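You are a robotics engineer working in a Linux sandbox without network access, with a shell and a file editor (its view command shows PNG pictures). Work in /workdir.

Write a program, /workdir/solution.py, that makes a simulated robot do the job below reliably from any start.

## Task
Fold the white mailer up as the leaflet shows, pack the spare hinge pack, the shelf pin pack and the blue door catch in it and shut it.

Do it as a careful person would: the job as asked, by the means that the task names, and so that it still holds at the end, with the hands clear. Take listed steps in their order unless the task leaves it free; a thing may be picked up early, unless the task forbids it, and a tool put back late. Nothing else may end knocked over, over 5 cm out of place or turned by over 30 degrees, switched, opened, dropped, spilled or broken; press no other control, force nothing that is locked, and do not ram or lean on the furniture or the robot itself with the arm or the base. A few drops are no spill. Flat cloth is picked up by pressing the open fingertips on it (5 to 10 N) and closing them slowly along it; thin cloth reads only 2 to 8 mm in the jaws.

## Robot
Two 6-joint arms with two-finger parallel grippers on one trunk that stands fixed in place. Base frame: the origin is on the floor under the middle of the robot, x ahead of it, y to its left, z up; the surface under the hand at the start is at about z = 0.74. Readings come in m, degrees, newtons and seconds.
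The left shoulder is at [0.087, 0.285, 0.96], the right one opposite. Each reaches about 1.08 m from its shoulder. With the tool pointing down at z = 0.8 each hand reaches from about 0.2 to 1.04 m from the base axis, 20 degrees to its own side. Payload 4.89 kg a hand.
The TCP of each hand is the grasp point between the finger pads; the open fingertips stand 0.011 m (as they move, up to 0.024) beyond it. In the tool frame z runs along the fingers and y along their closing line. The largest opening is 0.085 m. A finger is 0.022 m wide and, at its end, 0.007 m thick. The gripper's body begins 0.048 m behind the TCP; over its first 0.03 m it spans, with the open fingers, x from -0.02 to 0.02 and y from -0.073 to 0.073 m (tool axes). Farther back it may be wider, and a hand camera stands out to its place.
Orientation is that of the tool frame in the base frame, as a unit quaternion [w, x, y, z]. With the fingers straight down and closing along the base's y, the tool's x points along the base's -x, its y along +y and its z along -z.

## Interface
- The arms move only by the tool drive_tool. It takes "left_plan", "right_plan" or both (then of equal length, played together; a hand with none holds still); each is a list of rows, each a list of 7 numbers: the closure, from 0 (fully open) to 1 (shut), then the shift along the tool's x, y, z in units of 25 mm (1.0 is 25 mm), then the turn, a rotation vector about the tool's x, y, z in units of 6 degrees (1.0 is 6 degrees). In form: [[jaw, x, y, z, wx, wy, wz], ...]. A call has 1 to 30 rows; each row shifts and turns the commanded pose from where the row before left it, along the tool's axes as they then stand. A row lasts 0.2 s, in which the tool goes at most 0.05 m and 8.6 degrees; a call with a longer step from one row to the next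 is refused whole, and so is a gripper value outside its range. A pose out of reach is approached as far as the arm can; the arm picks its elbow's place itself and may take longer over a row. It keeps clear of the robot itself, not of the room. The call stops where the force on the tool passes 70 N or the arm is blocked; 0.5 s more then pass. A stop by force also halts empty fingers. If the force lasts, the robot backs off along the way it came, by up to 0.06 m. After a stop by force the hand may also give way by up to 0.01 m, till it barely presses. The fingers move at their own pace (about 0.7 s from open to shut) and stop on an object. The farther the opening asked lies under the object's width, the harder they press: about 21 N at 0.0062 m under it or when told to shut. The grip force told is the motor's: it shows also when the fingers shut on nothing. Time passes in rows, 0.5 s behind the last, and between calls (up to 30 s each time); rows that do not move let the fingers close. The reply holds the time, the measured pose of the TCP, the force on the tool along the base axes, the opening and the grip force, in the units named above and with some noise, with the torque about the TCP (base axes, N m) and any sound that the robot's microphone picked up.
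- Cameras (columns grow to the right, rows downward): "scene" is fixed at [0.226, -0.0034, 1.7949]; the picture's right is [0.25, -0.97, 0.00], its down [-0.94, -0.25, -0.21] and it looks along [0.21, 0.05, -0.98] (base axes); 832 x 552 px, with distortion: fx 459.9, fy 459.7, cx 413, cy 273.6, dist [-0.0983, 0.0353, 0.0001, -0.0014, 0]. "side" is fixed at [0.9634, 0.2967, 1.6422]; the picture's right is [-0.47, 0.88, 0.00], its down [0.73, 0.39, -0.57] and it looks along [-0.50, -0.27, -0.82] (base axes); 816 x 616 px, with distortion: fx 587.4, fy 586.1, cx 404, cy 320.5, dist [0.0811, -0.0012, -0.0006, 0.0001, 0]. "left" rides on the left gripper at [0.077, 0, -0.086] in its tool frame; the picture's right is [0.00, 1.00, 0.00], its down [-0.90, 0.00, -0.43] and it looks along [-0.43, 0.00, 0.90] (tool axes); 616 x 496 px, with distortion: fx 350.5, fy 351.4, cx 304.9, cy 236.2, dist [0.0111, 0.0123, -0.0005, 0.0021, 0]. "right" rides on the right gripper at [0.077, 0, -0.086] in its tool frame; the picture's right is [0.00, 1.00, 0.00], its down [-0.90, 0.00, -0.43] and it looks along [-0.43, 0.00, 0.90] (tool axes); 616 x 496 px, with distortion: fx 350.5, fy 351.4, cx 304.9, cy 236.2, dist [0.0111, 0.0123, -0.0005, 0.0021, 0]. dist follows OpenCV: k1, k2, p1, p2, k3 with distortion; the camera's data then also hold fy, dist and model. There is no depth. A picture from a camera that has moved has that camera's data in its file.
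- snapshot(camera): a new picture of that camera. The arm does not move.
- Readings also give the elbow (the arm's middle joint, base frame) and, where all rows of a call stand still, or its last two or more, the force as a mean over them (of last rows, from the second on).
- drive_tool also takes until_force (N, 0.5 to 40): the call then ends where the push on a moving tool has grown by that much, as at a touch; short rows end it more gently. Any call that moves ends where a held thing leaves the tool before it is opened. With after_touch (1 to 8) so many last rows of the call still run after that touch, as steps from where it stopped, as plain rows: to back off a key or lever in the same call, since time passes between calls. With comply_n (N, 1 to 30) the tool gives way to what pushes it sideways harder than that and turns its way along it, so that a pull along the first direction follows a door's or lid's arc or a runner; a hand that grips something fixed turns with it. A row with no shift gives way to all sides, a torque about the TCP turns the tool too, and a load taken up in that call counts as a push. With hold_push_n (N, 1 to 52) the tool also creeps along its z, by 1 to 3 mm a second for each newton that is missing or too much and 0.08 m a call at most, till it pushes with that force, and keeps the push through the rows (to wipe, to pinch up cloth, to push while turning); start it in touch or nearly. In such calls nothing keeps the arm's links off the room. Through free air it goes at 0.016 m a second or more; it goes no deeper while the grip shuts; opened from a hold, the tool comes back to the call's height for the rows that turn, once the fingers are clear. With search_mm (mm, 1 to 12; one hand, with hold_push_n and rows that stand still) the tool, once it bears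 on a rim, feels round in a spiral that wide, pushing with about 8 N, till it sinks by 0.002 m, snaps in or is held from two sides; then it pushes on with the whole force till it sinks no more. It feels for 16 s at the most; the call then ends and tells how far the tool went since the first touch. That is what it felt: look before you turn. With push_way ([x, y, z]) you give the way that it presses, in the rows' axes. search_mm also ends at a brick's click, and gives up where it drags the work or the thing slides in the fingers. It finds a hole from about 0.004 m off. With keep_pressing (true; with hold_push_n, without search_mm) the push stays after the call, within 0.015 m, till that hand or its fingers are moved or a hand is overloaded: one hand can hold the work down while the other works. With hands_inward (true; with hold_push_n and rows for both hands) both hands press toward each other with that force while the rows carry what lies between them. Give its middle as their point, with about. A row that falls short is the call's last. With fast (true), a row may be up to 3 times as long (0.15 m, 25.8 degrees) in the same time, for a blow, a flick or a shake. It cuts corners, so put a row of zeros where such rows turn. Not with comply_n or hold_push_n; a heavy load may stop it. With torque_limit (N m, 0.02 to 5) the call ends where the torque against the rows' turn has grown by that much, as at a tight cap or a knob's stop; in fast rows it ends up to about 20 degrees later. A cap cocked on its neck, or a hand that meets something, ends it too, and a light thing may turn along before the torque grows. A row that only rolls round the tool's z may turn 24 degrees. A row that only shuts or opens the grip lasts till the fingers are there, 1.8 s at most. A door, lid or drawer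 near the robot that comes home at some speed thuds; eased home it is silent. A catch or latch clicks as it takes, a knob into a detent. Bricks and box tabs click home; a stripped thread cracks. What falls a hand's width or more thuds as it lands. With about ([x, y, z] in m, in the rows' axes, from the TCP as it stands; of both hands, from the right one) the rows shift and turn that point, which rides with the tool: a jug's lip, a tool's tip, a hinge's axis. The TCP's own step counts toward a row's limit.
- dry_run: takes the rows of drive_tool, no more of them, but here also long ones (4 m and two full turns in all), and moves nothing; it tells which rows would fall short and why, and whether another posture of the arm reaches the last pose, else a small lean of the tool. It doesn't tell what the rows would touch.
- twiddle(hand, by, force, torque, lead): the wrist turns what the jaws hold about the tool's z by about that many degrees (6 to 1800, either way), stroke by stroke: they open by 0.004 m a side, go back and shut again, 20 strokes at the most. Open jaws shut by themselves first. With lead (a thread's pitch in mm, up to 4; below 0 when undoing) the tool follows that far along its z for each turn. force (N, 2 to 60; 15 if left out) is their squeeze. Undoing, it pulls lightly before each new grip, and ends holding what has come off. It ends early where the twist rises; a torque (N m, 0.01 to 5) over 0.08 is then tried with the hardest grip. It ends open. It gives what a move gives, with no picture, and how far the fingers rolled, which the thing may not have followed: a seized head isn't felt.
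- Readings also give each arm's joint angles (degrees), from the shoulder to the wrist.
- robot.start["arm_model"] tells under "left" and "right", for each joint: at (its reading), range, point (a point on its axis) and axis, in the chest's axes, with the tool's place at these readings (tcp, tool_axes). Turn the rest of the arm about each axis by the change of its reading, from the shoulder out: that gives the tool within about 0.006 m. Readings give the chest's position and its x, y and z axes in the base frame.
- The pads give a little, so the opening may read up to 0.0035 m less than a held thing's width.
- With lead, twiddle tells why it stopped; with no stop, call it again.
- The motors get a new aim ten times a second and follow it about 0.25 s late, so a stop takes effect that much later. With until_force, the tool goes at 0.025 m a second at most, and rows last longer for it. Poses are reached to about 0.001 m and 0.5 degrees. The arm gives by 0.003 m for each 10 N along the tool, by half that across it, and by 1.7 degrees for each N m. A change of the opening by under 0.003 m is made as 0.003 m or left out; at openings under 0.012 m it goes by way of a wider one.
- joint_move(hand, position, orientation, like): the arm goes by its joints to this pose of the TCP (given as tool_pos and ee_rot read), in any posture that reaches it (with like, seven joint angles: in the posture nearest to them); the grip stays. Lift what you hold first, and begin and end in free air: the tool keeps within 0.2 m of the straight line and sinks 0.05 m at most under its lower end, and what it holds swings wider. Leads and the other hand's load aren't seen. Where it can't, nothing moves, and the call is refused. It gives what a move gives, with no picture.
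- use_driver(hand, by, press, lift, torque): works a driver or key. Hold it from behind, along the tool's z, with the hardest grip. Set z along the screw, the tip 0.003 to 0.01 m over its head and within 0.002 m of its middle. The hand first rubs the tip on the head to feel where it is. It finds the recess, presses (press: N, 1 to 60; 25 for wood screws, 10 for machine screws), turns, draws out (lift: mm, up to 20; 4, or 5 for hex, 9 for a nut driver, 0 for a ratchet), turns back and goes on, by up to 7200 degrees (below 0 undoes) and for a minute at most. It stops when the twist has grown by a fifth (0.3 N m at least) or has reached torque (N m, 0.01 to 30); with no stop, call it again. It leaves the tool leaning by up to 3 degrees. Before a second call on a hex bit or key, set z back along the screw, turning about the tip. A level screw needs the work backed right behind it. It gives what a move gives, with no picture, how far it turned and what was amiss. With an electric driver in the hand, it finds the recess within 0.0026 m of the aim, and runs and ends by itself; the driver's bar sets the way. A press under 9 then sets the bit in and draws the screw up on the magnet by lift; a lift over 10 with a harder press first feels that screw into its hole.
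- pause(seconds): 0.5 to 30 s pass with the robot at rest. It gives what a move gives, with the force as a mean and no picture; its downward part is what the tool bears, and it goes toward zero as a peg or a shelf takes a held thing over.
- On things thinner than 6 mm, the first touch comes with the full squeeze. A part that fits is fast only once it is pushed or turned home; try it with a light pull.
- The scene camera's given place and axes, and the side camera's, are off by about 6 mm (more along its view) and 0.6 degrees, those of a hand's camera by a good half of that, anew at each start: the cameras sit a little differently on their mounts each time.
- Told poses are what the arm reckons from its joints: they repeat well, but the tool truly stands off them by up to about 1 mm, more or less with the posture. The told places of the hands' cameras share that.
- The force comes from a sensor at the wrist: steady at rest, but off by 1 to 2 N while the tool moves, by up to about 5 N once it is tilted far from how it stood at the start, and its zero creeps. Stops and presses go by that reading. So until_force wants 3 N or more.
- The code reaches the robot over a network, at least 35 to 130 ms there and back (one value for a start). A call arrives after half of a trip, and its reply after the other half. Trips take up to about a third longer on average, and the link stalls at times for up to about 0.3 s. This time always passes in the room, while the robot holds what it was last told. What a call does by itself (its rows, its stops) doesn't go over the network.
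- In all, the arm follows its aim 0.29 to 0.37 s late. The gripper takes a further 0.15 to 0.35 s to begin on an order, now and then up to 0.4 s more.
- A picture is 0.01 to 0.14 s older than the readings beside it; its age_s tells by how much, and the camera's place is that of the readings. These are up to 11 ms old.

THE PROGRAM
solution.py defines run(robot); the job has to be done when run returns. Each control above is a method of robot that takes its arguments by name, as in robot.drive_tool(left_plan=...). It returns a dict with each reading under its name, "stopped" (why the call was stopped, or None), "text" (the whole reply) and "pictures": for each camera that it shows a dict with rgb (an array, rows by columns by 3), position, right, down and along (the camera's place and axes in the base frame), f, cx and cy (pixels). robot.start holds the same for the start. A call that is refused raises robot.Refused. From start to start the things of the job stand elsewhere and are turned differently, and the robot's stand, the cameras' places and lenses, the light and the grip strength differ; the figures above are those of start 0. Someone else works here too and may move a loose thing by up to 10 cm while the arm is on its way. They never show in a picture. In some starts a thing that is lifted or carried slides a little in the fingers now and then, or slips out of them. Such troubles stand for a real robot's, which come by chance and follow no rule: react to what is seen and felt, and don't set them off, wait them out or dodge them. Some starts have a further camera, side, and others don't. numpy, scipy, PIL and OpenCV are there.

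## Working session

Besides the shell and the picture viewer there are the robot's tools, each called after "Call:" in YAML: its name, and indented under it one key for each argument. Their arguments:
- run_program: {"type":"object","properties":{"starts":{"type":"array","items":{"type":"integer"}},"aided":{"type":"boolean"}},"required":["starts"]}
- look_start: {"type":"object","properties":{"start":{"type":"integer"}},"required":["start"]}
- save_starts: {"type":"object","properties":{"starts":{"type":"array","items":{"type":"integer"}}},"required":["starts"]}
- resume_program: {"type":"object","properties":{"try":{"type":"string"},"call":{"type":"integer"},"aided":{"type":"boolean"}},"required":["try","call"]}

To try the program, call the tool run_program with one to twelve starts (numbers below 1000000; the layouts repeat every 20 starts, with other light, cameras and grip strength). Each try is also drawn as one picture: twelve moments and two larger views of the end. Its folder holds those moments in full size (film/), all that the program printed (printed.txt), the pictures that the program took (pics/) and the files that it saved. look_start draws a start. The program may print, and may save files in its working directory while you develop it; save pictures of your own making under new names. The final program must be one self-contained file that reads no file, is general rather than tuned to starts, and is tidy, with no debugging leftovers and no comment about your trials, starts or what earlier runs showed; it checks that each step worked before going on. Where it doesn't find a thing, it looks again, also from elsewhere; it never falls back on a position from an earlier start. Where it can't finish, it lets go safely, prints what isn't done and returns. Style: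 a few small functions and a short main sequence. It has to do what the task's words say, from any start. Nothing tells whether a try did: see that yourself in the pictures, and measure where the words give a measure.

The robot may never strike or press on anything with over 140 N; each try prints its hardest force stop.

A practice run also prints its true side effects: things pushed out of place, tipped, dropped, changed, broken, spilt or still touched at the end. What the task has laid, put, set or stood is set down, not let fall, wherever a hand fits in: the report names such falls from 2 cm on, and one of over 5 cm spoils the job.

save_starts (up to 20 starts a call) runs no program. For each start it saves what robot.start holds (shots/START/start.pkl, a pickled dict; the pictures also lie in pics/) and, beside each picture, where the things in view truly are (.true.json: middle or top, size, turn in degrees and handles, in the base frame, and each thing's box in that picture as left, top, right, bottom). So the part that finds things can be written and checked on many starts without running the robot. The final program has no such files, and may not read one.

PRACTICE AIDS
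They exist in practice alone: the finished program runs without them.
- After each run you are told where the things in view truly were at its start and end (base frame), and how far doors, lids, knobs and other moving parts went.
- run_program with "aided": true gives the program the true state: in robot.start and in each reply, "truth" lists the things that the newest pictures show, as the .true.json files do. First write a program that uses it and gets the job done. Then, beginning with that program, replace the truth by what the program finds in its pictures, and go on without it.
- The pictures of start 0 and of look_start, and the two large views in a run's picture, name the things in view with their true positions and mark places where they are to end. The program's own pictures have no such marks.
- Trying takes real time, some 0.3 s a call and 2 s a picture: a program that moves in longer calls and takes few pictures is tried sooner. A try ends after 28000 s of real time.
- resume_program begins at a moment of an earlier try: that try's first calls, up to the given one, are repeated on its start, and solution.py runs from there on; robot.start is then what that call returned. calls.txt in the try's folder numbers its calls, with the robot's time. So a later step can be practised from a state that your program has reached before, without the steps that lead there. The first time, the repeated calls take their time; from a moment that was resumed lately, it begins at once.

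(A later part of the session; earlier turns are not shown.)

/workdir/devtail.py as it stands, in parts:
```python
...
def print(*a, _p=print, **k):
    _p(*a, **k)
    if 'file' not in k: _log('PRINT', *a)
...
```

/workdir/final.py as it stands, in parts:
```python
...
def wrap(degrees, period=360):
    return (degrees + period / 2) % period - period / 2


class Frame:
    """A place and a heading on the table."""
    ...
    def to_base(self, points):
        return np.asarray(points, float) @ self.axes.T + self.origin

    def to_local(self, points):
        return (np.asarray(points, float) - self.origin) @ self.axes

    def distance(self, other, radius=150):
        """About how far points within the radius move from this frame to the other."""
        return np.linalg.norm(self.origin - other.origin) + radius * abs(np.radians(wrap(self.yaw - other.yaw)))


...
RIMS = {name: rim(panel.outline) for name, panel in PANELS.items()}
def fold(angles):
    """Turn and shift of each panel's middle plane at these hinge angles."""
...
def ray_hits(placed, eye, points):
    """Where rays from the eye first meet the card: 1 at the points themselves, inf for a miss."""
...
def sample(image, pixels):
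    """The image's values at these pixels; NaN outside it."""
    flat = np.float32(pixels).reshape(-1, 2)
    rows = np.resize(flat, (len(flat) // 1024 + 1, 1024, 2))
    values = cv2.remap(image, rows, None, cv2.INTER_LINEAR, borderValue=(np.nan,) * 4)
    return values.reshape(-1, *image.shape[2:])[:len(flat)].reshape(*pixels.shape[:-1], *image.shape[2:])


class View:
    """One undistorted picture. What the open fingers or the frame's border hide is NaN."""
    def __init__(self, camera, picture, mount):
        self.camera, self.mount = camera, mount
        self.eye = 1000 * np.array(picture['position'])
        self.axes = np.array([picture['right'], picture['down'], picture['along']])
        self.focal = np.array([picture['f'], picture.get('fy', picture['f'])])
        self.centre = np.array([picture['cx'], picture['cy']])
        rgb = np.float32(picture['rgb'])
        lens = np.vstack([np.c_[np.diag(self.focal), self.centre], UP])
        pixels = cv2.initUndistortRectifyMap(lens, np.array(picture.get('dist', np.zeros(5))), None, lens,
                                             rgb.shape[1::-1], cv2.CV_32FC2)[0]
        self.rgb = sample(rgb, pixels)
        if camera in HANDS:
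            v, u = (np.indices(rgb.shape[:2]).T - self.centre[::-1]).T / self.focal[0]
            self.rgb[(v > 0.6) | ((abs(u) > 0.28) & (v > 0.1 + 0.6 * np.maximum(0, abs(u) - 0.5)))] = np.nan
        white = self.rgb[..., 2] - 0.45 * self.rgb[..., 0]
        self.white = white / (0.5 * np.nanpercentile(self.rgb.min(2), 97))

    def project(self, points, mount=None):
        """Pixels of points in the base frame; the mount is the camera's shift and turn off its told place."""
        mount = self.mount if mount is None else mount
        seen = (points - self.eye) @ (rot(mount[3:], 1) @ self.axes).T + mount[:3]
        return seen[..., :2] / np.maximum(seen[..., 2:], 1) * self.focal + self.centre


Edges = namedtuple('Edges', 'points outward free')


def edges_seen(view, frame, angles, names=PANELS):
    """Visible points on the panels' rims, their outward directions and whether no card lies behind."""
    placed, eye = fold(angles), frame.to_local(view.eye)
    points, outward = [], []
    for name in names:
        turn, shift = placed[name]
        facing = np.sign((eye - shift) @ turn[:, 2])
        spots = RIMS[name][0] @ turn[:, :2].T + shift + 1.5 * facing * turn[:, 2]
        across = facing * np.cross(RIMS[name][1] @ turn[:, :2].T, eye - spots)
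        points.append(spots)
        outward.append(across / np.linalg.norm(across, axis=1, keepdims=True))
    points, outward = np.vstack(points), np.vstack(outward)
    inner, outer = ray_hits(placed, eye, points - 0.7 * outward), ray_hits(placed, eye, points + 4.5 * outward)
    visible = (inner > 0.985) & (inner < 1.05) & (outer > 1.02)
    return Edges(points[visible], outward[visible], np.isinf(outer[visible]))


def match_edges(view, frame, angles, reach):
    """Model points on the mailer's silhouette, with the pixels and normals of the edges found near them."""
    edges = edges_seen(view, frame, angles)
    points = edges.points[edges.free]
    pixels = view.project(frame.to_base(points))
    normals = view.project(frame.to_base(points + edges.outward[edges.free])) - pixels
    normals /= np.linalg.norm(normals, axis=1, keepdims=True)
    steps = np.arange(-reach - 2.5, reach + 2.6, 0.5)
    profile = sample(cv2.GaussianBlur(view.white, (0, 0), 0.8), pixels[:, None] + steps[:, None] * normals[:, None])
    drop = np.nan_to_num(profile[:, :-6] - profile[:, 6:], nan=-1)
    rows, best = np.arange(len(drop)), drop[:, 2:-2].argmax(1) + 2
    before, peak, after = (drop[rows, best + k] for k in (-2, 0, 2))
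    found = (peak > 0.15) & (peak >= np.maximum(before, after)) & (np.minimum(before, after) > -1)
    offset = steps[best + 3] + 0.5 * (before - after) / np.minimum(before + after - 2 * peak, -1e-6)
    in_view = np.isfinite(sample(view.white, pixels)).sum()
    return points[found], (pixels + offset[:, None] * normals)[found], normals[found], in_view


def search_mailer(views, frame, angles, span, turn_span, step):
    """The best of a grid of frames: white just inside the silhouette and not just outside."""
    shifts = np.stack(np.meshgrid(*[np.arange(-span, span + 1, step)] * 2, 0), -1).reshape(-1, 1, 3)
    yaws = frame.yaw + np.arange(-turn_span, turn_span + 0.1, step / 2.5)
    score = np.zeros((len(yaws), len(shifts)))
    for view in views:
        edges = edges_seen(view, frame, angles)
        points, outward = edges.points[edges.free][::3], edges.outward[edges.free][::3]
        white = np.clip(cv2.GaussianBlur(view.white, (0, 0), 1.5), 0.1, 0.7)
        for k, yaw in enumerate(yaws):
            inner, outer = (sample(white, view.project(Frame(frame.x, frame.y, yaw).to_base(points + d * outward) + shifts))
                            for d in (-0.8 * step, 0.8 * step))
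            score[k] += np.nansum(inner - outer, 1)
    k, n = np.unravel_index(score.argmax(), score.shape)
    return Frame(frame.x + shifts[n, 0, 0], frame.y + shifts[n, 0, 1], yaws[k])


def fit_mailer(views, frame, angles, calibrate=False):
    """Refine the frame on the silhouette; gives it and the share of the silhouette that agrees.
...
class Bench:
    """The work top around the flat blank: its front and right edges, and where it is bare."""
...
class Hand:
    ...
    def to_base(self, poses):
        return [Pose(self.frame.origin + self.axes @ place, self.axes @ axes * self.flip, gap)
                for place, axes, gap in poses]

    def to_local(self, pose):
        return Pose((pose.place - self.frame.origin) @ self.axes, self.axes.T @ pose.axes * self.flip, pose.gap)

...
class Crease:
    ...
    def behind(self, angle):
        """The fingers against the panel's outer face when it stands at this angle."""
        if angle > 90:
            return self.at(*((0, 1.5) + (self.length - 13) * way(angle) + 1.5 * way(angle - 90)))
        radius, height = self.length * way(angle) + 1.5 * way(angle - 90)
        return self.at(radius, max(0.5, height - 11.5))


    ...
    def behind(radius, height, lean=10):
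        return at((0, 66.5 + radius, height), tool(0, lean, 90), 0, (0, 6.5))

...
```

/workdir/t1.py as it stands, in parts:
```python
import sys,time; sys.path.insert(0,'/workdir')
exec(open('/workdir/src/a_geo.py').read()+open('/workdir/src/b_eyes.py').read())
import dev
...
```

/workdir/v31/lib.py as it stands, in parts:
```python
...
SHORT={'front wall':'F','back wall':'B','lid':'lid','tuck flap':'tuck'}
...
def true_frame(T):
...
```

```bash
cd /workdir && ./lv 034_start0 255; ./lv 034_start123 | tail -22; ls runs/034_start0 runs/034_start0/film | head -70 | tr '\n' ' '
```

```text
[261] 510s pick_up r w76
[262] 512s pick_up r w76
[263] 515s pick_up r w50
[264] 519s pack r w50
[265] 521s pack r w50
[266] 523s set_down r w50  STOP row 4 (right hand): changed by as much as
[267] 525s set_down r w57
[268] 526s set_down r w57
[269] 527s pack r w57
[270] 531s stand_back l w83 r
    fit survey q=0.78 d=0.6
== survey @273 frame 522 45 -90.0 err -0.5 0.2 -0.01 
[276] 535s hold lF-0,-0,7
[277] 536s press lF-0,-6,31
[278] 539s shut_lid r w70
[279] 542s shut_lid rF-1,0,5 w39 lid=2 tuck=108
[280] 544s shut_lid rF0,-4,5 w62 lid=64
[281] 546s shut_lid r w80 B=91 tuck=59
[284] 550s shut_lid rF0,2,7 w81 lid=86 tuck=53
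[286] 556s shut_lid r w79 lid=81
[287] 560s stand_back l r lid=53
    fit survey q=0.67 d=0.5
== survey @290 frame 522 44 -90.0 err 0.1 -0.3 -0.19 lid:90/53 tuck:90/52
END Mon Dec 28 13:23:26 2026
[71] 134s slide_mailer lF-2,1,14
[72] 138s slide_mailer lF1,-3,8 M(-0,3,-1,t0)
[73] 139s slide_mailer l  STOP row 2 (left hand): the held thing left the tool; the commanded p
[75] 144s stand_back l r M(10,5,73,t0)
    fit survey q=0.11 d=20.7
== survey @78 frame 453 9 -84.6 err -1.9 -1.0 -67.53 
[79] 151s slide_mailer l M(-0,0,0,t0)
[81] 152s slide_mailer lF-4,1,15
[82] 156s slide_mailer lF-1,-3,9
[83] 157s slide_mailer l M(0,3,-1,t0) STOP row 2 (left hand): the held thing left the tool; the commanded p
[85] 162s stand_back l r M(8,6,72,t0)
    fit survey q=0.11 d=18.1
== survey @88 frame 453 11 -85.0 err -1.8 -1.3 -67.35 
[89] 167s hold r M(0,0,-0,t0)
[91] 168s hold rF-1,-1,7
[92] 170s press rF-7,-8,34
[93] 176s pry lF-4,-0,6  STOP row 29 (left hand): passed its limit at 70
PRINT row 29 (left hand): passed its limit at 70 N (the readings are from after the stop); the commanded pose is now the measured one
[95] 184s stand_back l w81 r w81
    fit survey q=0.81 d=1.7
== survey @99 frame 454 11 -17.5 err -1.0 -1.1 0.23 tuck:65/0
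END Mon Dec 28 12:57:52 2026
runs/034_start0: calls.txt film film.png log.txt looks.pkl pics printed.txt solution.py state100.pkl state118.pkl state136.pkl state165.pkl state192.pkl state206.pkl state220.pkl state237.pkl state257.pkl state273.pkl state29.pkl state290.pkl state38.pkl state54.pkl state73.pkl state8.pkl state83.pkl  runs/034_start0/film: 00_0s.png 01_38s.png 02_78s.png 03_108s.png 04_149s.png 05_210s.png 06_314s.png 07_393s.png 08_443s.png 09_476s.png 10_531s.png 11_560s.png 
```

```bash
cd /workdir && cat > lk.py <<'EOF'
"""dev: load looks.pkl"""
import pickle, cv2, numpy as np, sys
def load(run):
    out = []
    with open(f'/workdir/runs/{run}/looks.pkl', 'rb') as f:
        while True:
            try: d = pickle.load(f)
            except EOFError: break
            d['picture']['rgb'] = cv2.imdecode(d['picture']['rgb'], 1); out.append(d)
    return out
def sheet(ims, cols, path, w=None):
    h = max(i.shape[0] for i in ims); W = max(i.shape[1] for i in ims); rows = -(-len(ims) // cols)
    S = np.zeros((rows * h, cols * W, 3), np.uint8)
    for k, i in enumerate(ims): S[k // cols * h:k // cols * h + i.shape[0], k % cols * W:k % cols * W + i.shape[1]] = i
    if w: S = cv2.resize(S, (w, int(S.shape[0] * w / S.shape[1])), interpolation=cv2.INTER_AREA)
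    cv2.imwrite(path, S[..., ::-1])
if __name__ == '__main__':
    L = load(sys.argv[1])
    if len(sys.argv) == 2: print(' '.join(f"{d['n']}{d['camera'][0]}" for d in L))
    else:
        ims = []
        for n in sys.argv[2:]:
            d = [d for d in L if d['n'] == int(n)][0]; im = d['picture']['rgb']
            ims.append(im[30:526, 110:726] if d['camera'] == 'scene' else im)
        sheet(ims, 3, '/workdir/pics/lk.png', 1500 if len(ims) > 2 else None)
EOF
python3 lk.py 034_start0; python3 lk.py 034_start0 116 117 118 163 164 165 288 289 290
```

```text
2s 3l 4r 6s 7l 8r 11r 22l 27s 28l 29r 31l 36s 37l 38r 40l 52s 53l 54r 56l 71s 72l 73r 75l 81s 82l 83r 85l 98s 99l 100r 102l 116s 117l 118r 120r 134s 135l 136r 138r 163s 164l 165r 167l 190s 191l 192r 194l 204s 205l 206r 208r 218s 219l 220r 224l 235s 236l 237r 239s 240l 241r 244r 255s 256l 257r 260r 271s 272l 273r 275r 288s 289l 290r
```

View /workdir/pics/lk.png

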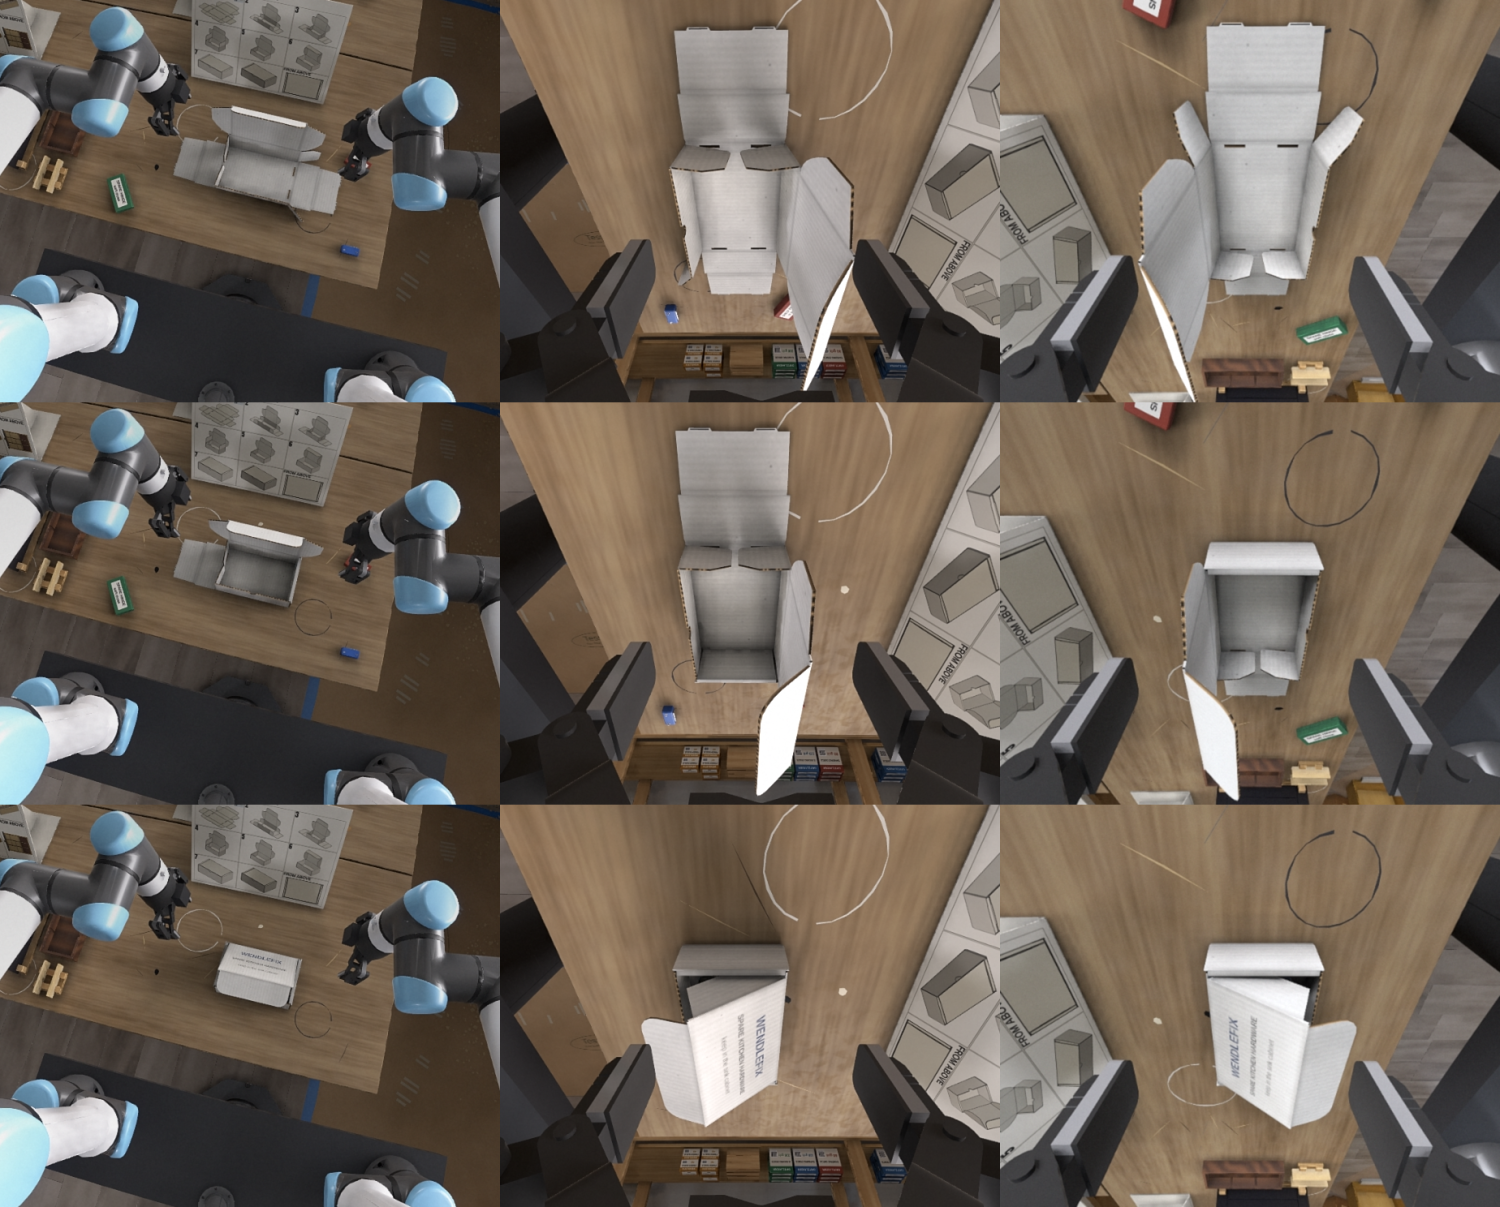

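```bash
cd /workdir && python3 - <<'EOF'
import re
p='src/b_eyes.py'; s=open(p).read()
old=s[s.index("Edges = namedtuple"):s.index("def search_mailer")]
new='''Edges = namedtuple('Edges', 'points outward free')


def edges_seen(view, frame, placed, names=PANELS):
    """Visible points on the panels' rims, their outward directions and whether no card lies behind."""
    eye, points, outward = frame.to_local(view.eye), [], []
    for name in names:
        turn, shift = placed[name]
        facing = np.sign((eye - shift) @ turn[:, 2])
        points.append(RIMS[name][0] @ turn[:, :2].T + shift + 1.5 * facing * turn[:, 2])
        outward.append(facing * RIMS[name][1] @ turn[:, :2].T)
    points = np.vstack(points)
    outward = np.cross(np.vstack(outward), eye - points)
    outward /= np.linalg.norm(outward, axis=1, keepdims=True)
    inner, outer = ray_hits(placed, eye, np.vstack([points - 0.7 * outward, points + 4.5 * outward])).reshape(2, -1)
    visible = (inner > 0.985) & (inner < 1.05) & (outer > 1.02)
    return Edges(points[visible], outward[visible], np.isinf(outer[visible]))


def scan_edges(view, frame, edges, steps):
    """The edges' pixels and normals, and the whiteness at these steps outward across them."""
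    pixels = view.project(frame.to_base(edges.points))
    normals = view.project(frame.to_base(edges.points + edges.outward)) - pixels
    normals /= np.linalg.norm(normals, axis=1, keepdims=True) + 1e-9
    return pixels, normals, sample(view.white, pixels[:, None] + steps[:, None] * normals[:, None])


def match_edges(view, frame, angles, reach):
    """Low points on the mailer's silhouette, with the pixels and normals of the edges found near them."""
    edges, steps = edges_seen(view, frame, fold(angles)), np.arange(-reach - 2.5, reach + 2.6, 0.5)
    pixels, normals, profile = scan_edges(view, frame, edges, steps)
    usable = edges.free & (edges.points[:, 2] < 75) & np.isfinite(profile[:, len(steps) // 2])
    drop = np.nan_to_num(profile[:, :-6] - profile[:, 6:], nan=-1)
    rows, best = np.arange(len(drop)), drop[:, 2:-2].argmax(1) + 2
    before, peak, after = (drop[rows, best + k] for k in (-2, 0, 2))
    found = usable & (peak > 0.15) & (peak >= np.maximum(before, after)) & (np.minimum(before, after) > -1)
    offset = steps[best + 3] + 0.5 * (before - after) / np.minimum(before + after - 2 * peak, -1e-6)
    return edges.points[found], (pixels + offset[:, None] * normals)[found], normals[found], usable.sum()


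def evidence(views, frame, angles, names=PANELS, slack=2):
    """Counts the panels' edge points that show within the slack, less those that should and do not."""
    placed, total = fold(angles), 0
    for view in views:
        edges = edges_seen(view, frame, placed, names)
        profile = scan_edges(view, frame, edges, np.linspace(-slack - 1.5, slack + 1.5, 9))[2]
        contrast = np.where(edges.free, profile[:, :3].max(1) - profile[:, 4:].min(1), 2 * np.ptp(profile, axis=1))
        total += np.nansum(np.clip(contrast / 0.3, 0, 1) * (profile[:, :3].max(1) > 0.25) - 0.5)
    return total


def fit_hinges(views, frame, angles, hinges):
    """Turn these hinges in turn, from the base outward, to where their panels show best."""
    angles = dict(angles)
    for hinge in (name for name in PANELS if name in hinges):
        carried, guess = [hinge], angles[hinge]
        for name, panel in PANELS.items():
            carried += [name] * (panel.parent in carried)
        for trials, slack in ((np.arange(-60, 130, 4), 4), (np.arange(-4, 4.1), 1)):
            trials = trials + (angles[hinge] if slack == 1 else guess % 4)
            angles[hinge] = max(trials, key=lambda angle: evidence(
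                views, frame, {**angles, hinge: angle}, carried, slack) - 0.03 * abs(angle - guess))
    return angles


'''
s=s.replace(old,new)
s=s.replace("edges = edges_seen(view, frame, angles)\n        points, outward = edges.points[edges.free][::3]","edges = edges_seen(view, frame, fold(angles))\n        points, outward = edges.points[edges.free][::3]")
s=s.replace("white = self.rgb[..., 2] - 0.45 * self.rgb[..., 0]","white = cv2.GaussianBlur(self.rgb[..., 2] - 0.45 * self.rgb[..., 0], (0, 0), 0.8)")
s=s.replace("np.clip(cv2.GaussianBlur(view.white, (0, 0), 1.5), 0.1, 0.7)","np.clip(cv2.GaussianBlur(view.white, (0, 0), 1.3), 0.1, 0.7)")
open(p,'w').write(s)
EOF
grep -n "def true_frame" -A14 lib.py; grep -n "^SHORT" -A5 lib.py
cat > t5.py <<'EOF'
import sys, time; from lk import load
from final import *
from lib import true_frame, SHORT
def surveys(run):
    L = load(run)
    for i in range(len(L) - 2):
        if [d['camera'] for d in L[i:i + 3]] == ['scene', 'left', 'right'] and 'survey' in L[i]['where']:
            d = L[i + 2]; T = d['truth']; M = true_frame(T)
            yield d['n'], [View(e['camera'], e['picture'], d['mounts'][e['camera']].copy()) for e in L[i:i + 3]], Frame(M.o[0] * 1000, M.o[1] * 1000, M.yaw), {k: T['white mailer ' + k]['now'] for k in SHORT if 'white mailer ' + k in T}, Frame(*d['frame']), d['angles']
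if __name__ == '__main__':
  for run in sys.argv[1:]:
    for n, views, G, A, F0, A0 in surveys(run):
        if F0.distance(G) > 40: continue
        if max(A.values()) < 5: continue
        t = time.time(); F, q0 = fit_mailer(views, F0, A0); E = fit_hinges(views, F, A0, list(PANELS)[1:]); F, q = fit_mailer(views, F, E)
        d = G.to_local(F.origin)
        print(run[4:], n, f'{time.time() - t:.1f}s q{q0:.2f}>{q:.2f} ev{evidence(views, F, E):.0f}/{evidence(views, G, A):.0f} err {d[0]:.1f} {d[1]:.1f} {wrap(F.yaw - G.yaw):.2f}', ' '.join(f'{SHORT[k]}:{E[k]:.0f}/{A[k]:.0f}' for k in A if abs(E[k] - A[k]) > 5), flush=True)
EOF
./build >/dev/null; OMP_NUM_THREADS=1 python3 t5.py 034_start0 > /tmp/a.txt & OMP_NUM_THREADS=1 python3 t5.py 034_start2 034_start16 > /tmp/b.txt; wait; cat /tmp/a.txt /tmp/b.txt
```

```text
99:def true_frame(T):
100-    m=T['white mailer']; c=np.array(m['centre']); yaw=m['yaw']
101-    ref={'left inner wall':(-178,0),'right inner wall':(178,0),'left wall top':(-171.3,0),'right wall top':(171.3,0),'left outer wall':(-108.3,0),'right outer wall':(108.3,0),'back wall':(0,66.5),'front wall':(0,-66.5),'lid':(0,129.4),'tuck flap':(0,259.1),'left lid wing':(-97,192.8),'right lid wing':(97,192.8),'left back ear':(-105,98.7),'right back ear':(105,98.7)}
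102-    A=[(0,0)];B=[c[:2]]
103-    for k,v in ref.items():
104-        t=T.get('white mailer '+k)
105-        if t and t['pivot'][2]<0.7435 and abs(np.hypot(*v)/1000-np.linalg.norm(np.array(t['pivot'][:2])-c[:2]))<0.0015: A.append(v);B.append(t['pivot'][:2])
106-    A=np.array(A)/1000;B=np.array(B)
107-    if len(A)>3:
108-        a=A-A.mean(0);bb=B-B.mean(0); yaw=np.degrees(np.arctan2((a[:,0]*bb[:,1]-a[:,1]*bb[:,0]).sum(),(a*bb).sum()))
109-        c=B.mean(0)-rot([0,0,1],yaw)[:2,:2]@A.mean(0)
110-    return Frame(c[0],c[1],yaw)
111-def tipat(b,h,off=(0,0,24),cmd=False):
112-    p,R=b.cmd[h] if cmd else b.pose(h); return b.M.inv(p+R@np.array(off)/1000)
113-cs=lambda a:np.array([np.cos(np.radians(a)),np.sin(np.radians(a))])
70:SHORT={'front wall':'F','back wall':'B','lid':'lid','tuck flap':'tuck'}
71-for sd in ('left','right'):
72-    for a,c in (('front ear','fe'),('back ear','be'),('outer wall','ow'),('wall top','wt'),('inner wall','iw'),('lid wing','wing')): SHORT[sd+' '+a]=sd[0].upper()+c
73-def show(b,tag='',cams=()):
74-    T={}
75-    for c in cams:
start0 54 2.4s q0.97>0.81 ev367/364 err -0.6 -0.5 -0.08 tuck:61/67 Lfe:8/0
start0 73 2.4s q0.85>0.89 ev440/426 err -0.6 -0.4 -0.15 Lfe:8/0
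start0 83 2.3s q0.90>0.81 ev439/432 err -0.7 -0.5 -0.19 
start0 100 2.4s q0.94>0.88 ev542/537 err -0.9 -0.3 -0.22 
start0 118 2.4s q0.68>0.88 ev499/485 err -1.0 -0.6 -0.06 
start0 136 2.5s q0.82>0.87 ev500/460 err -1.0 -0.0 -0.12 
start0 165 2.5s q0.87>0.84 ev541/528 err -1.0 0.3 -0.13 Rwt:99/87
start0 192 2.5s q0.76>0.87 ev513/444 err -1.8 0.1 0.00 tuck:55/49 Lfe:84/90 Lwt:99/90 Rfe:84/90 Rbe:82/90 Rwt:97/87
start0 206 2.5s q0.80>0.76 ev471/474 err -0.1 -0.4 -0.00 Lfe:80/90 Lbe:82/90 Lwt:82/90 Liw:-15/90 Rfe:84/90 Rbe:80/90 Rwt:97/87
start0 220 2.5s q0.78>0.79 ev490/469 err 0.6 -0.0 0.02 Lfe:82/90 Lbe:79/90 Lwt:82/90 Liw:107/90 Rfe:84/90 Rbe:82/90 Rwt:97/87 Rwing:99/94
start0 237 2.4s q0.78>0.85 ev532/493 err -0.3 0.0 -0.11 Lfe:84/90 Lbe:79/90 Lwt:100/90 Rfe:84/90 Rbe:82/90 Rwt:97/87
start0 257 2.4s q0.76>0.85 ev536/493 err -0.4 -0.0 -0.07 Lfe:84/90 Lbe:79/90 Lwt:100/90 Rfe:84/90 Rbe:82/90 Rwt:97/87
start0 273 2.4s q0.78>0.83 ev544/493 err -1.0 -0.0 -0.08 Lfe:82/90 Lbe:119/90 Lwt:99/90 Rfe:84/90 Rbe:82/90 Rwt:97/87
start0 290 2.5s q0.67>0.64 ev353/380 err -1.1 -0.1 -0.08 Lwt:-2/90 Liw:74/90 Rbe:82/90 Rwt:-4/87
start2 106 2.4s q0.93>0.86 ev345/344 err -0.6 -1.8 0.03 tuck:61/66
start2 115 2.4s q0.94>0.85 ev343/342 err -0.7 -1.7 0.10 
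start2 124 2.4s q0.93>0.83 ev343/342 err -0.7 -1.8 0.09 
start2 133 2.4s q0.93>0.85 ev344/343 err -0.4 -1.6 0.13 
start2 152 2.4s q0.77>0.82 ev390/371 err -0.8 -1.4 0.19 
start2 162 2.5s q0.87>0.93 ev438/418 err -0.7 -1.4 0.01 
start2 179 2.5s q0.89>0.90 ev525/497 err -0.3 -1.1 0.23 
start2 189 2.5s q0.88>0.86 ev489/483 err -0.6 -1.1 -0.01 
start2 207 2.5s q0.71>0.84 ev503/492 err -0.7 -1.3 0.06 
start2 225 2.5s q0.76>0.84 ev499/486 err -0.2 -1.2 0.09 
start2 255 2.4s q0.77>0.81 ev499/474 err -1.7 -0.8 0.12 Rbe:97/90 Rwt:99/91
start2 282 2.4s q0.70>0.70 ev474/437 err -0.5 -2.2 0.16 Lfe:97/90 Lbe:82/90 Lwt:67/89 Liw:120/90 Rbe:98/90 Rwt:101/91
start2 296 2.4s q0.78>0.66 ev470/464 err -0.2 -1.7 0.17 Lfe:82/90 Lwt:42/89 Liw:62/90 Rbe:97/90 Rwt:101/91
start2 310 2.5s q0.74>0.69 ev513/492 err -0.3 -1.9 0.45 Lfe:78/90 Lwt:69/89 Liw:119/90 Rbe:98/90 Rwt:101/91
start2 323 2.6s q0.72>0.67 ev478/491 err -0.3 -2.0 0.45 Lfe:78/90 Lwt:80/89 Liw:19/90 Rbe:98/90 Rwt:101/91
start2 336 2.6s q0.78>0.66 ev469/491 err -0.2 -1.7 0.42 Lfe:78/90 Lwt:81/89 Liw:-15/90 Rbe:98/90 Rwt:101/91
start2 349 2.6s q0.76>0.67 ev483/489 err -0.2 -2.1 0.42 Lfe:78/90 Lwt:80/89 Liw:18/90 Rbe:102/90 Rwt:101/91
start2 372 2.6s q0.75>0.65 ev475/490 err -0.3 -1.8 0.25 Lfe:78/90 Lwt:81/89 Liw:-15/90 Rbe:98/90 Rwt:101/91
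start2 392 2.6s q0.75>0.66 ev485/494 err -0.2 -2.1 0.25 Lfe:78/90 Lwt:80/89 Liw:18/90 Rbe:98/90 Rwt:101/91
start2 409 2.5s q0.51>0.67 ev390/379 err -0.7 -0.9 -0.06 F:103/90 Lbe:85/90 Lwt:-7/89 Rbe:97/90 Rwt:101/91
start16 111 2.5s q0.97>0.84 ev374/367 err -0.3 -1.0 0.24 Lfe:8/0 Rfe:8/0 Rwing:-7/0
start16 159 2.6s q0.83>0.78 ev445/397 err 0.2 -1.1 0.25 Lfe:8/0 Rfe:8/0
start16 178 2.6s q0.92>0.85 ev419/416 err 0.1 -1.1 0.28 F:-5/0 Rfe:8/0
start16 188 2.5s q0.96>0.86 ev435/430 err 0.2 -1.2 0.26 Rfe:8/0
start16 205 2.5s q0.90>0.92 ev524/536 err 0.2 -0.4 0.39 
start16 215 2.6s q0.95>0.94 ev529/523 err 0.1 -0.8 0.34 
start16 233 2.6s q0.73>0.84 ev511/479 err -0.2 -0.8 0.22 
start16 251 2.6s q0.81>0.81 ev517/509 err 0.2 -1.2 0.24 
start16 282 2.7s q0.85>0.82 ev500/501 err -0.1 -0.1 0.48 Rfe:83/90 Rbe:83/90 Rwt:99/94
start16 308 2.7s q0.78>0.83 ev480/468 err 0.4 -0.6 0.22 Lbe:81/90 Lwt:98/80 Liw:90/99 Rfe:84/90 Rbe:80/90 Rwt:104/94
start16 322 2.7s q0.80>0.70 ev448/451 err -0.1 -0.6 0.34 Lbe:79/90 Lwt:-16/80 Liw:115/99 Rfe:84/90 Rbe:81/90 Rwt:104/94
start16 336 2.7s q0.76>0.72 ev467/458 err -1.6 -0.9 0.13 Lbe:78/90 Lwt:5/80 Rbe:80/90 Rwt:66/94 Riw:125/86 Rwing:89/95
start16 377 2.7s q0.77>0.78 ev459/456 err 0.5 -1.1 0.27 Lbe:79/90 Lwt:59/80 Liw:128/99 Rbe:80/90 Rwt:103/94 Rwing:89/95
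start16 393 2.8s q0.76>0.73 ev460/471 err -1.3 -0.9 0.22 Lbe:79/90 Lwt:-8/80 Liw:108/99 Rbe:80/90 Rwt:66/94 Riw:125/86 Rwing:89/95
start16 409 2.7s q0.76>0.73 ev446/472 err -1.4 -0.9 0.22 Lbe:79/90 Lwt:-8/80 Liw:90/99 Rbe:80/90 Rwt:66/94 Riw:125/86 Rwing:89/95
start16 425 2.7s q0.75>0.69 ev477/466 err 0.1 -1.1 0.23 Lbe:78/90 Lwt:-8/80 Rbe:80/90 Rwt:103/94
start16 442 2.7s q0.53>0.64 ev399/381 err 0.1 -1.5 0.25 F:97/90 Lwt:-8/80 Rbe:81/90 Rwt:-5/94
```

```bash
cd /workdir && for s in 0 2 16 246 9; do echo "-- $s"; grep -A1 "pry" runs/034_start$s/log.txt | grep "pry<" | sed 's/<[a-z_]*//' | awk '{printf "%s %s %s %s | ", $1,$4,$5,$6} END{print ""}'; done; grep -h "fit confirm" runs/034_start{0,2,16}/log.txt | awk '{printf "%s %s; ", $(NF-1), $NF} END{print ""}' | sed 's/q=//g; s/d=//g'; ./lv 034_start2 311 337
```

```text
-- 0
[43] l   | [44] lF1,27,0   | [45] lF-2,9,9 tuck=64  | [88] l   | [89] lF-1,-22,8 M(1,6,-1,t0)  | [90] lF-4,-11,12 F=63  | [143] r   | [144] rF23,-2,3   | [145] rF7,-2,11 Rwt=7 Riw=58 | [170] l   | [171] lF-25,-1,3   | [172] lF-8,-3,12 Lwt=6 Liw=59 | 
-- 2
[52] l   | [53] lF3,19,-0   | [54] l tuck=3  | [95] l   | [96] lF2,21,1   | [97] lF-0,5,2 tuck=65  | [167] l   | [168] lF-2,-22,9 M(0,6,-1,t0)  | [169] lF-3,-11,11 F=64  | [232] r   | [233] rF21,1,2   | [234] rF7,-0,8 Rwt=9 Riw=56 | [260] l   | [261] lF-20,0,2 M(4,0,-1,t0)  | [262] lF-6,-3,10 Lwt=7 Liw=59 | 
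-- 16
[55] l   | [56] lF3,22,0   | [57] l   | [99] l   | [100] lF1,15,1   | [101] lF-1,21,1   | [102] lF-1,6,3 tuck=63  | [193] l   | [194] lF-2,-22,10 M(0,6,-1,t0)  | [195] lF-1,-11,13 F=64  | [258] r   | [259] rF20,-1,3 M(-3,0,-0,t0)  | [260] rF6,-2,7 Rwt=10 Riw=56 | [287] l   | [288] lF-24,-1,3   | [289] l Low=5 Lwt=14 | 
-- 246
[45] l   | [46] lF3,20,-0   | [47] l   | [61] l   | [62] lF1,25,0 tuck=3  | [63] lF-0,6,2 tuck=66 M(1,-0,1,t0) | [116] l   | [117] lF-0,-21,7 M(1,5,-1,t0)  | [118] l   | [133] l   | [134] lF-1,-21,5 M(1,4,-1,t0)  | [135] l F=3  | 
-- 9

0.75 1.4; 0.75 1.3; 0.91 1.2; 0.93 0.8; 0.78 1.1; 0.81 1.5; 0.77 1.5; 0.82 0.6; 0.72 0.6; 0.65 2.3; 0.64 2.2; 0.68 0.3; 0.77 1.0; 0.75 1.6; 0.75 1.0; 0.78 0.9; 0.87 2.2; 0.76 1.5; 0.77 0.8; 0.77 1.0; 0.86 2.4; 0.76 0.9; 0.77 1.2; 0.77 1.2; 0.93 2.0; 0.79 1.6; 0.84 2.3; 0.70 1.9; 0.75 1.8; 0.82 1.3; 0.74 1.4; 0.66 2.4; 0.64 2.9; 0.72 1.4; 0.78 2.0; 0.85 1.5; 0.80 1.7; 0.82 1.8; 0.88 2.0; 0.85 1.7; 0.81 1.8; 0.83 1.9; 0.88 1.8; 0.74 1.8; 0.80 1.6; 0.79 1.6; 0.94 1.7; 0.18 76.8; 0.78 1.7; 0.77 1.7; 0.82 1.8; 0.71 1.7; 0.80 2.0; 0.81 1.7; 0.72 2.0; 0.67 1.7; 0.67 1.6; 0.73 2.5; 0.80 2.8; 
[318] 610s pick_up l w76
[319] 612s pick_up l w76  STOP row 3 (left hand): changed by as much as w
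PRINT the fingers landed on something beside the spare hinge pack
[320] 616s stand_back l w83 r
    fit survey q=0.67 d=2.0
== survey @323 frame 578 20 -89.4 err -0.2 -1.4 0.32 
[324] 621s stand_back l w83 r
[331] 626s pick_up l w76
[332] 628s pick_up l w76  STOP row 3 (left hand): changed by as much as w
PRINT the fingers landed on something beside the spare hinge pack
[333] 632s stand_back l w83 r
    fit survey q=0.69 d=1.9
== survey @336 frame 578 20 -89.4 err -0.2 -1.3 0.34 
[337] 637s stand_back l w83 r
```

```bash
cd /workdir && python3 lk.py 034_start2 | tr ' ' '\n' | awk '{n=$0+0; if (n>305 && n<340) printf "%s ", $0}'; echo; python3 - <<'EOF'
from lk import *
L=load('034_start2')
for d in L:
    if 305<d['n']<330:
        t=d['truth'].get('spare hinge pack'); print(d['n'],d['camera'],d['where'],t and (np.round(np.array(t['centre'])*1000),t['yaw'],t.get('tilt')))
EOF
```

```text
308s 309l 310r 312s 313l 314r 317l 321s 322l 323r 325s 326l 327r 330l 334s 335l 336r 338s 339l 
308 scene look<survey (array([574., 356., 750.]), 180.0, 0)
309 left look<survey (array([574., 356., 750.]), 180.0, 0)
310 right look<survey (array([574., 356., 750.]), 180.0, 0)
312 scene look<locate (array([574., 356., 750.]), 180.0, 0)
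313 left look<locate (array([574., 356., 750.]), 180.0, 0)
314 right look<locate (array([574., 356., 750.]), 180.0, 0)
317 left look<pick_up (array([574., 356., 750.]), 180.0, 0)
321 scene look<survey (array([574., 356., 750.]), 180.0, 0)
322 left look<survey (array([574., 356., 750.]), 180.0, 0)
323 right look<survey (array([574., 356., 750.]), 180.0, 0)
325 scene look<locate (array([574., 356., 750.]), 180.0, 0)
326 left look<locate (array([574., 356., 750.]), 180.0, 0)
327 right look<locate (array([574., 356., 750.]), 180.0, 0)
```

```bash
cd /workdir && ./lv 034_start16 283 309; grep -n "^\[31[5-9]\]" runs/034_start2/log.txt | cut -c1-200; sed -n '315,320p' runs/034_start2/calls.txt | cut -c1-250; python3 lk.py 034_start2 317 314
```

```text
[283] 534s hold r M(-0,0,-0,t0)
[285] 536s hold rF1,-2,10
[286] 537s press rF4,-6,35
[288] 542s pry lF-24,-1,3
[289] 544s pry l Low=5 Lwt=14 Liw=46
[290] 546s sweep l Low=0 Lwt=-0 Liw=19
[291] 549s sweep l Low=4 Lwt=11 Liw=132
[293] 557s raise_side_wall l w60 Low=1 Lwt=1 Liw=75
[294] 559s pinch lF3,1,1 w3 Liw=87
[295] 562s raise_side_wall l w3 Low=86 Lwt=-2 Liw=22
[296] 564s raise_side_wall l w50 Low=41 Liw=59
[297] 566s roll_side_wall lF1,3,0
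[298] 568s roll_side_wall lF-0,3,0 Low=90
[299] 572s roll_side_wall lF0,2,3 w46 Lwt=8 Liw=120
[300] 575s roll_side_wall lF4,4,2 w9 Lfe=90 Lbe=90 Lwt=57
[301] 579s roll_side_wall lF6,1,17 w10 Lwt=80 Liw=100  ['heard: click, click']
[302] 580s roll_side_wall l w28
[303] 582s roll_side_wall l w31
    fit survey q=0.79 d=1.6
== survey @308 frame 512 15 -92.4 err 0.3 -1.1 0.20 Lwt:90/80 Liw:90/99
285:[316] 608s pick_up<pack l
286:[318] 610s pick_up<pack l w76
287:[319] 612s pick_up<pack l w76  STOP stopped in row 3 (left hand): the force on the tool changed by as much as w
315 605.6 s dry_run
316 608.3 s drive_tool
317 608.4 s snapshot
318 610.0 s drive_tool
319 612.0 s drive_tool
320 616.3 s drive_tool
```

View /workdir/pics/lk.png

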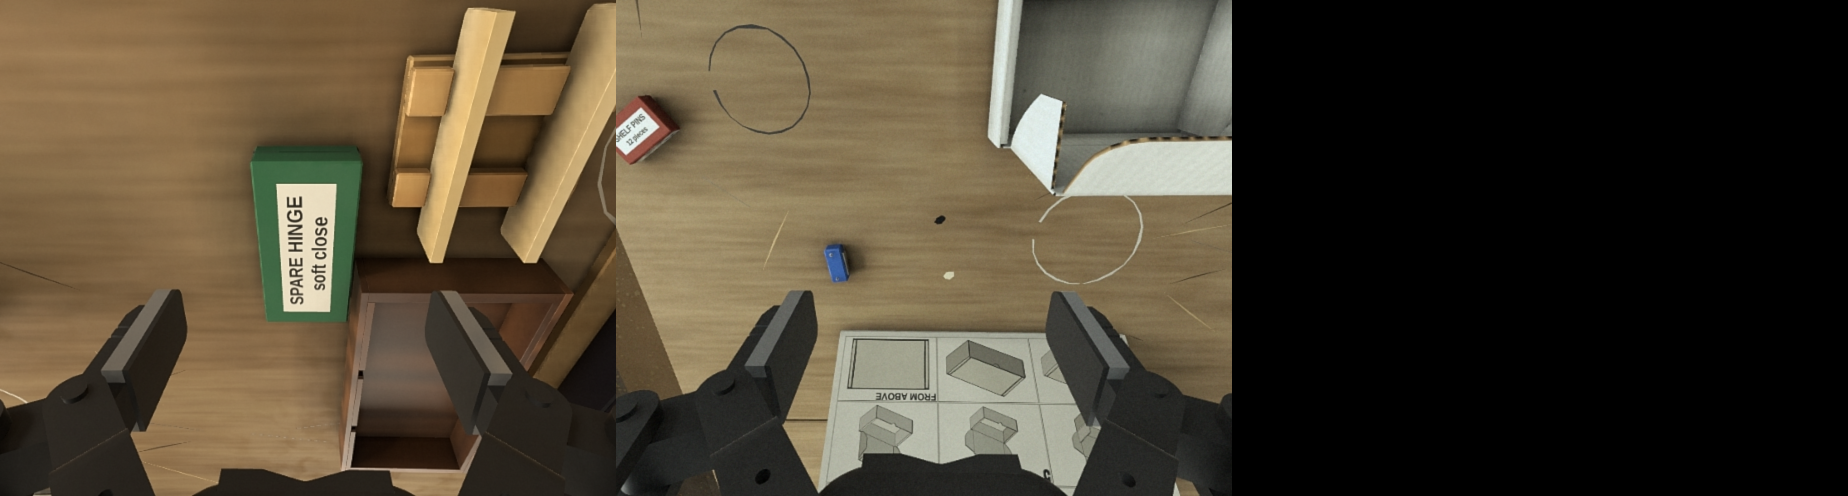

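```bash
cd /workdir && cat > t6.py <<'EOF'
import sys; from lk import load, sheet
from final import *
from lib import true_frame
ims = []
for run in sys.argv[1:]:
    L = load(run); d = L[6] if len(L) > 6 else L[5]
    M = true_frame(L[5]['truth']); G = Frame(M.o[0] * 1000, M.o[1] * 1000, M.yaw)
    views = [View(e['camera'], e['picture'], d['mounts'][e['camera']].copy()) for e in L[:6]]
    b = Bench(views, G)
    maps = np.array([sample(v.rgb, v.project(b.grid)) for v in views])
    im = np.nan_to_num(np.nanmedian(maps, 0)); im = np.clip(im * 1.3, 0, 255)
    im[~b.bare] = 0.55 * im[~b.bare] + (0, 0, 100)
    ims.append(cv2.resize(np.uint8(im[::-1, ::-1]), None, fx=2, fy=2, interpolation=cv2.INTER_NEAREST))
sheet(ims, 2, 'pics/lk.png')
EOF
python3 t6.py 034_start{0,2,9,16,123,246} 2>/dev/null
```

```text
(no output)
```

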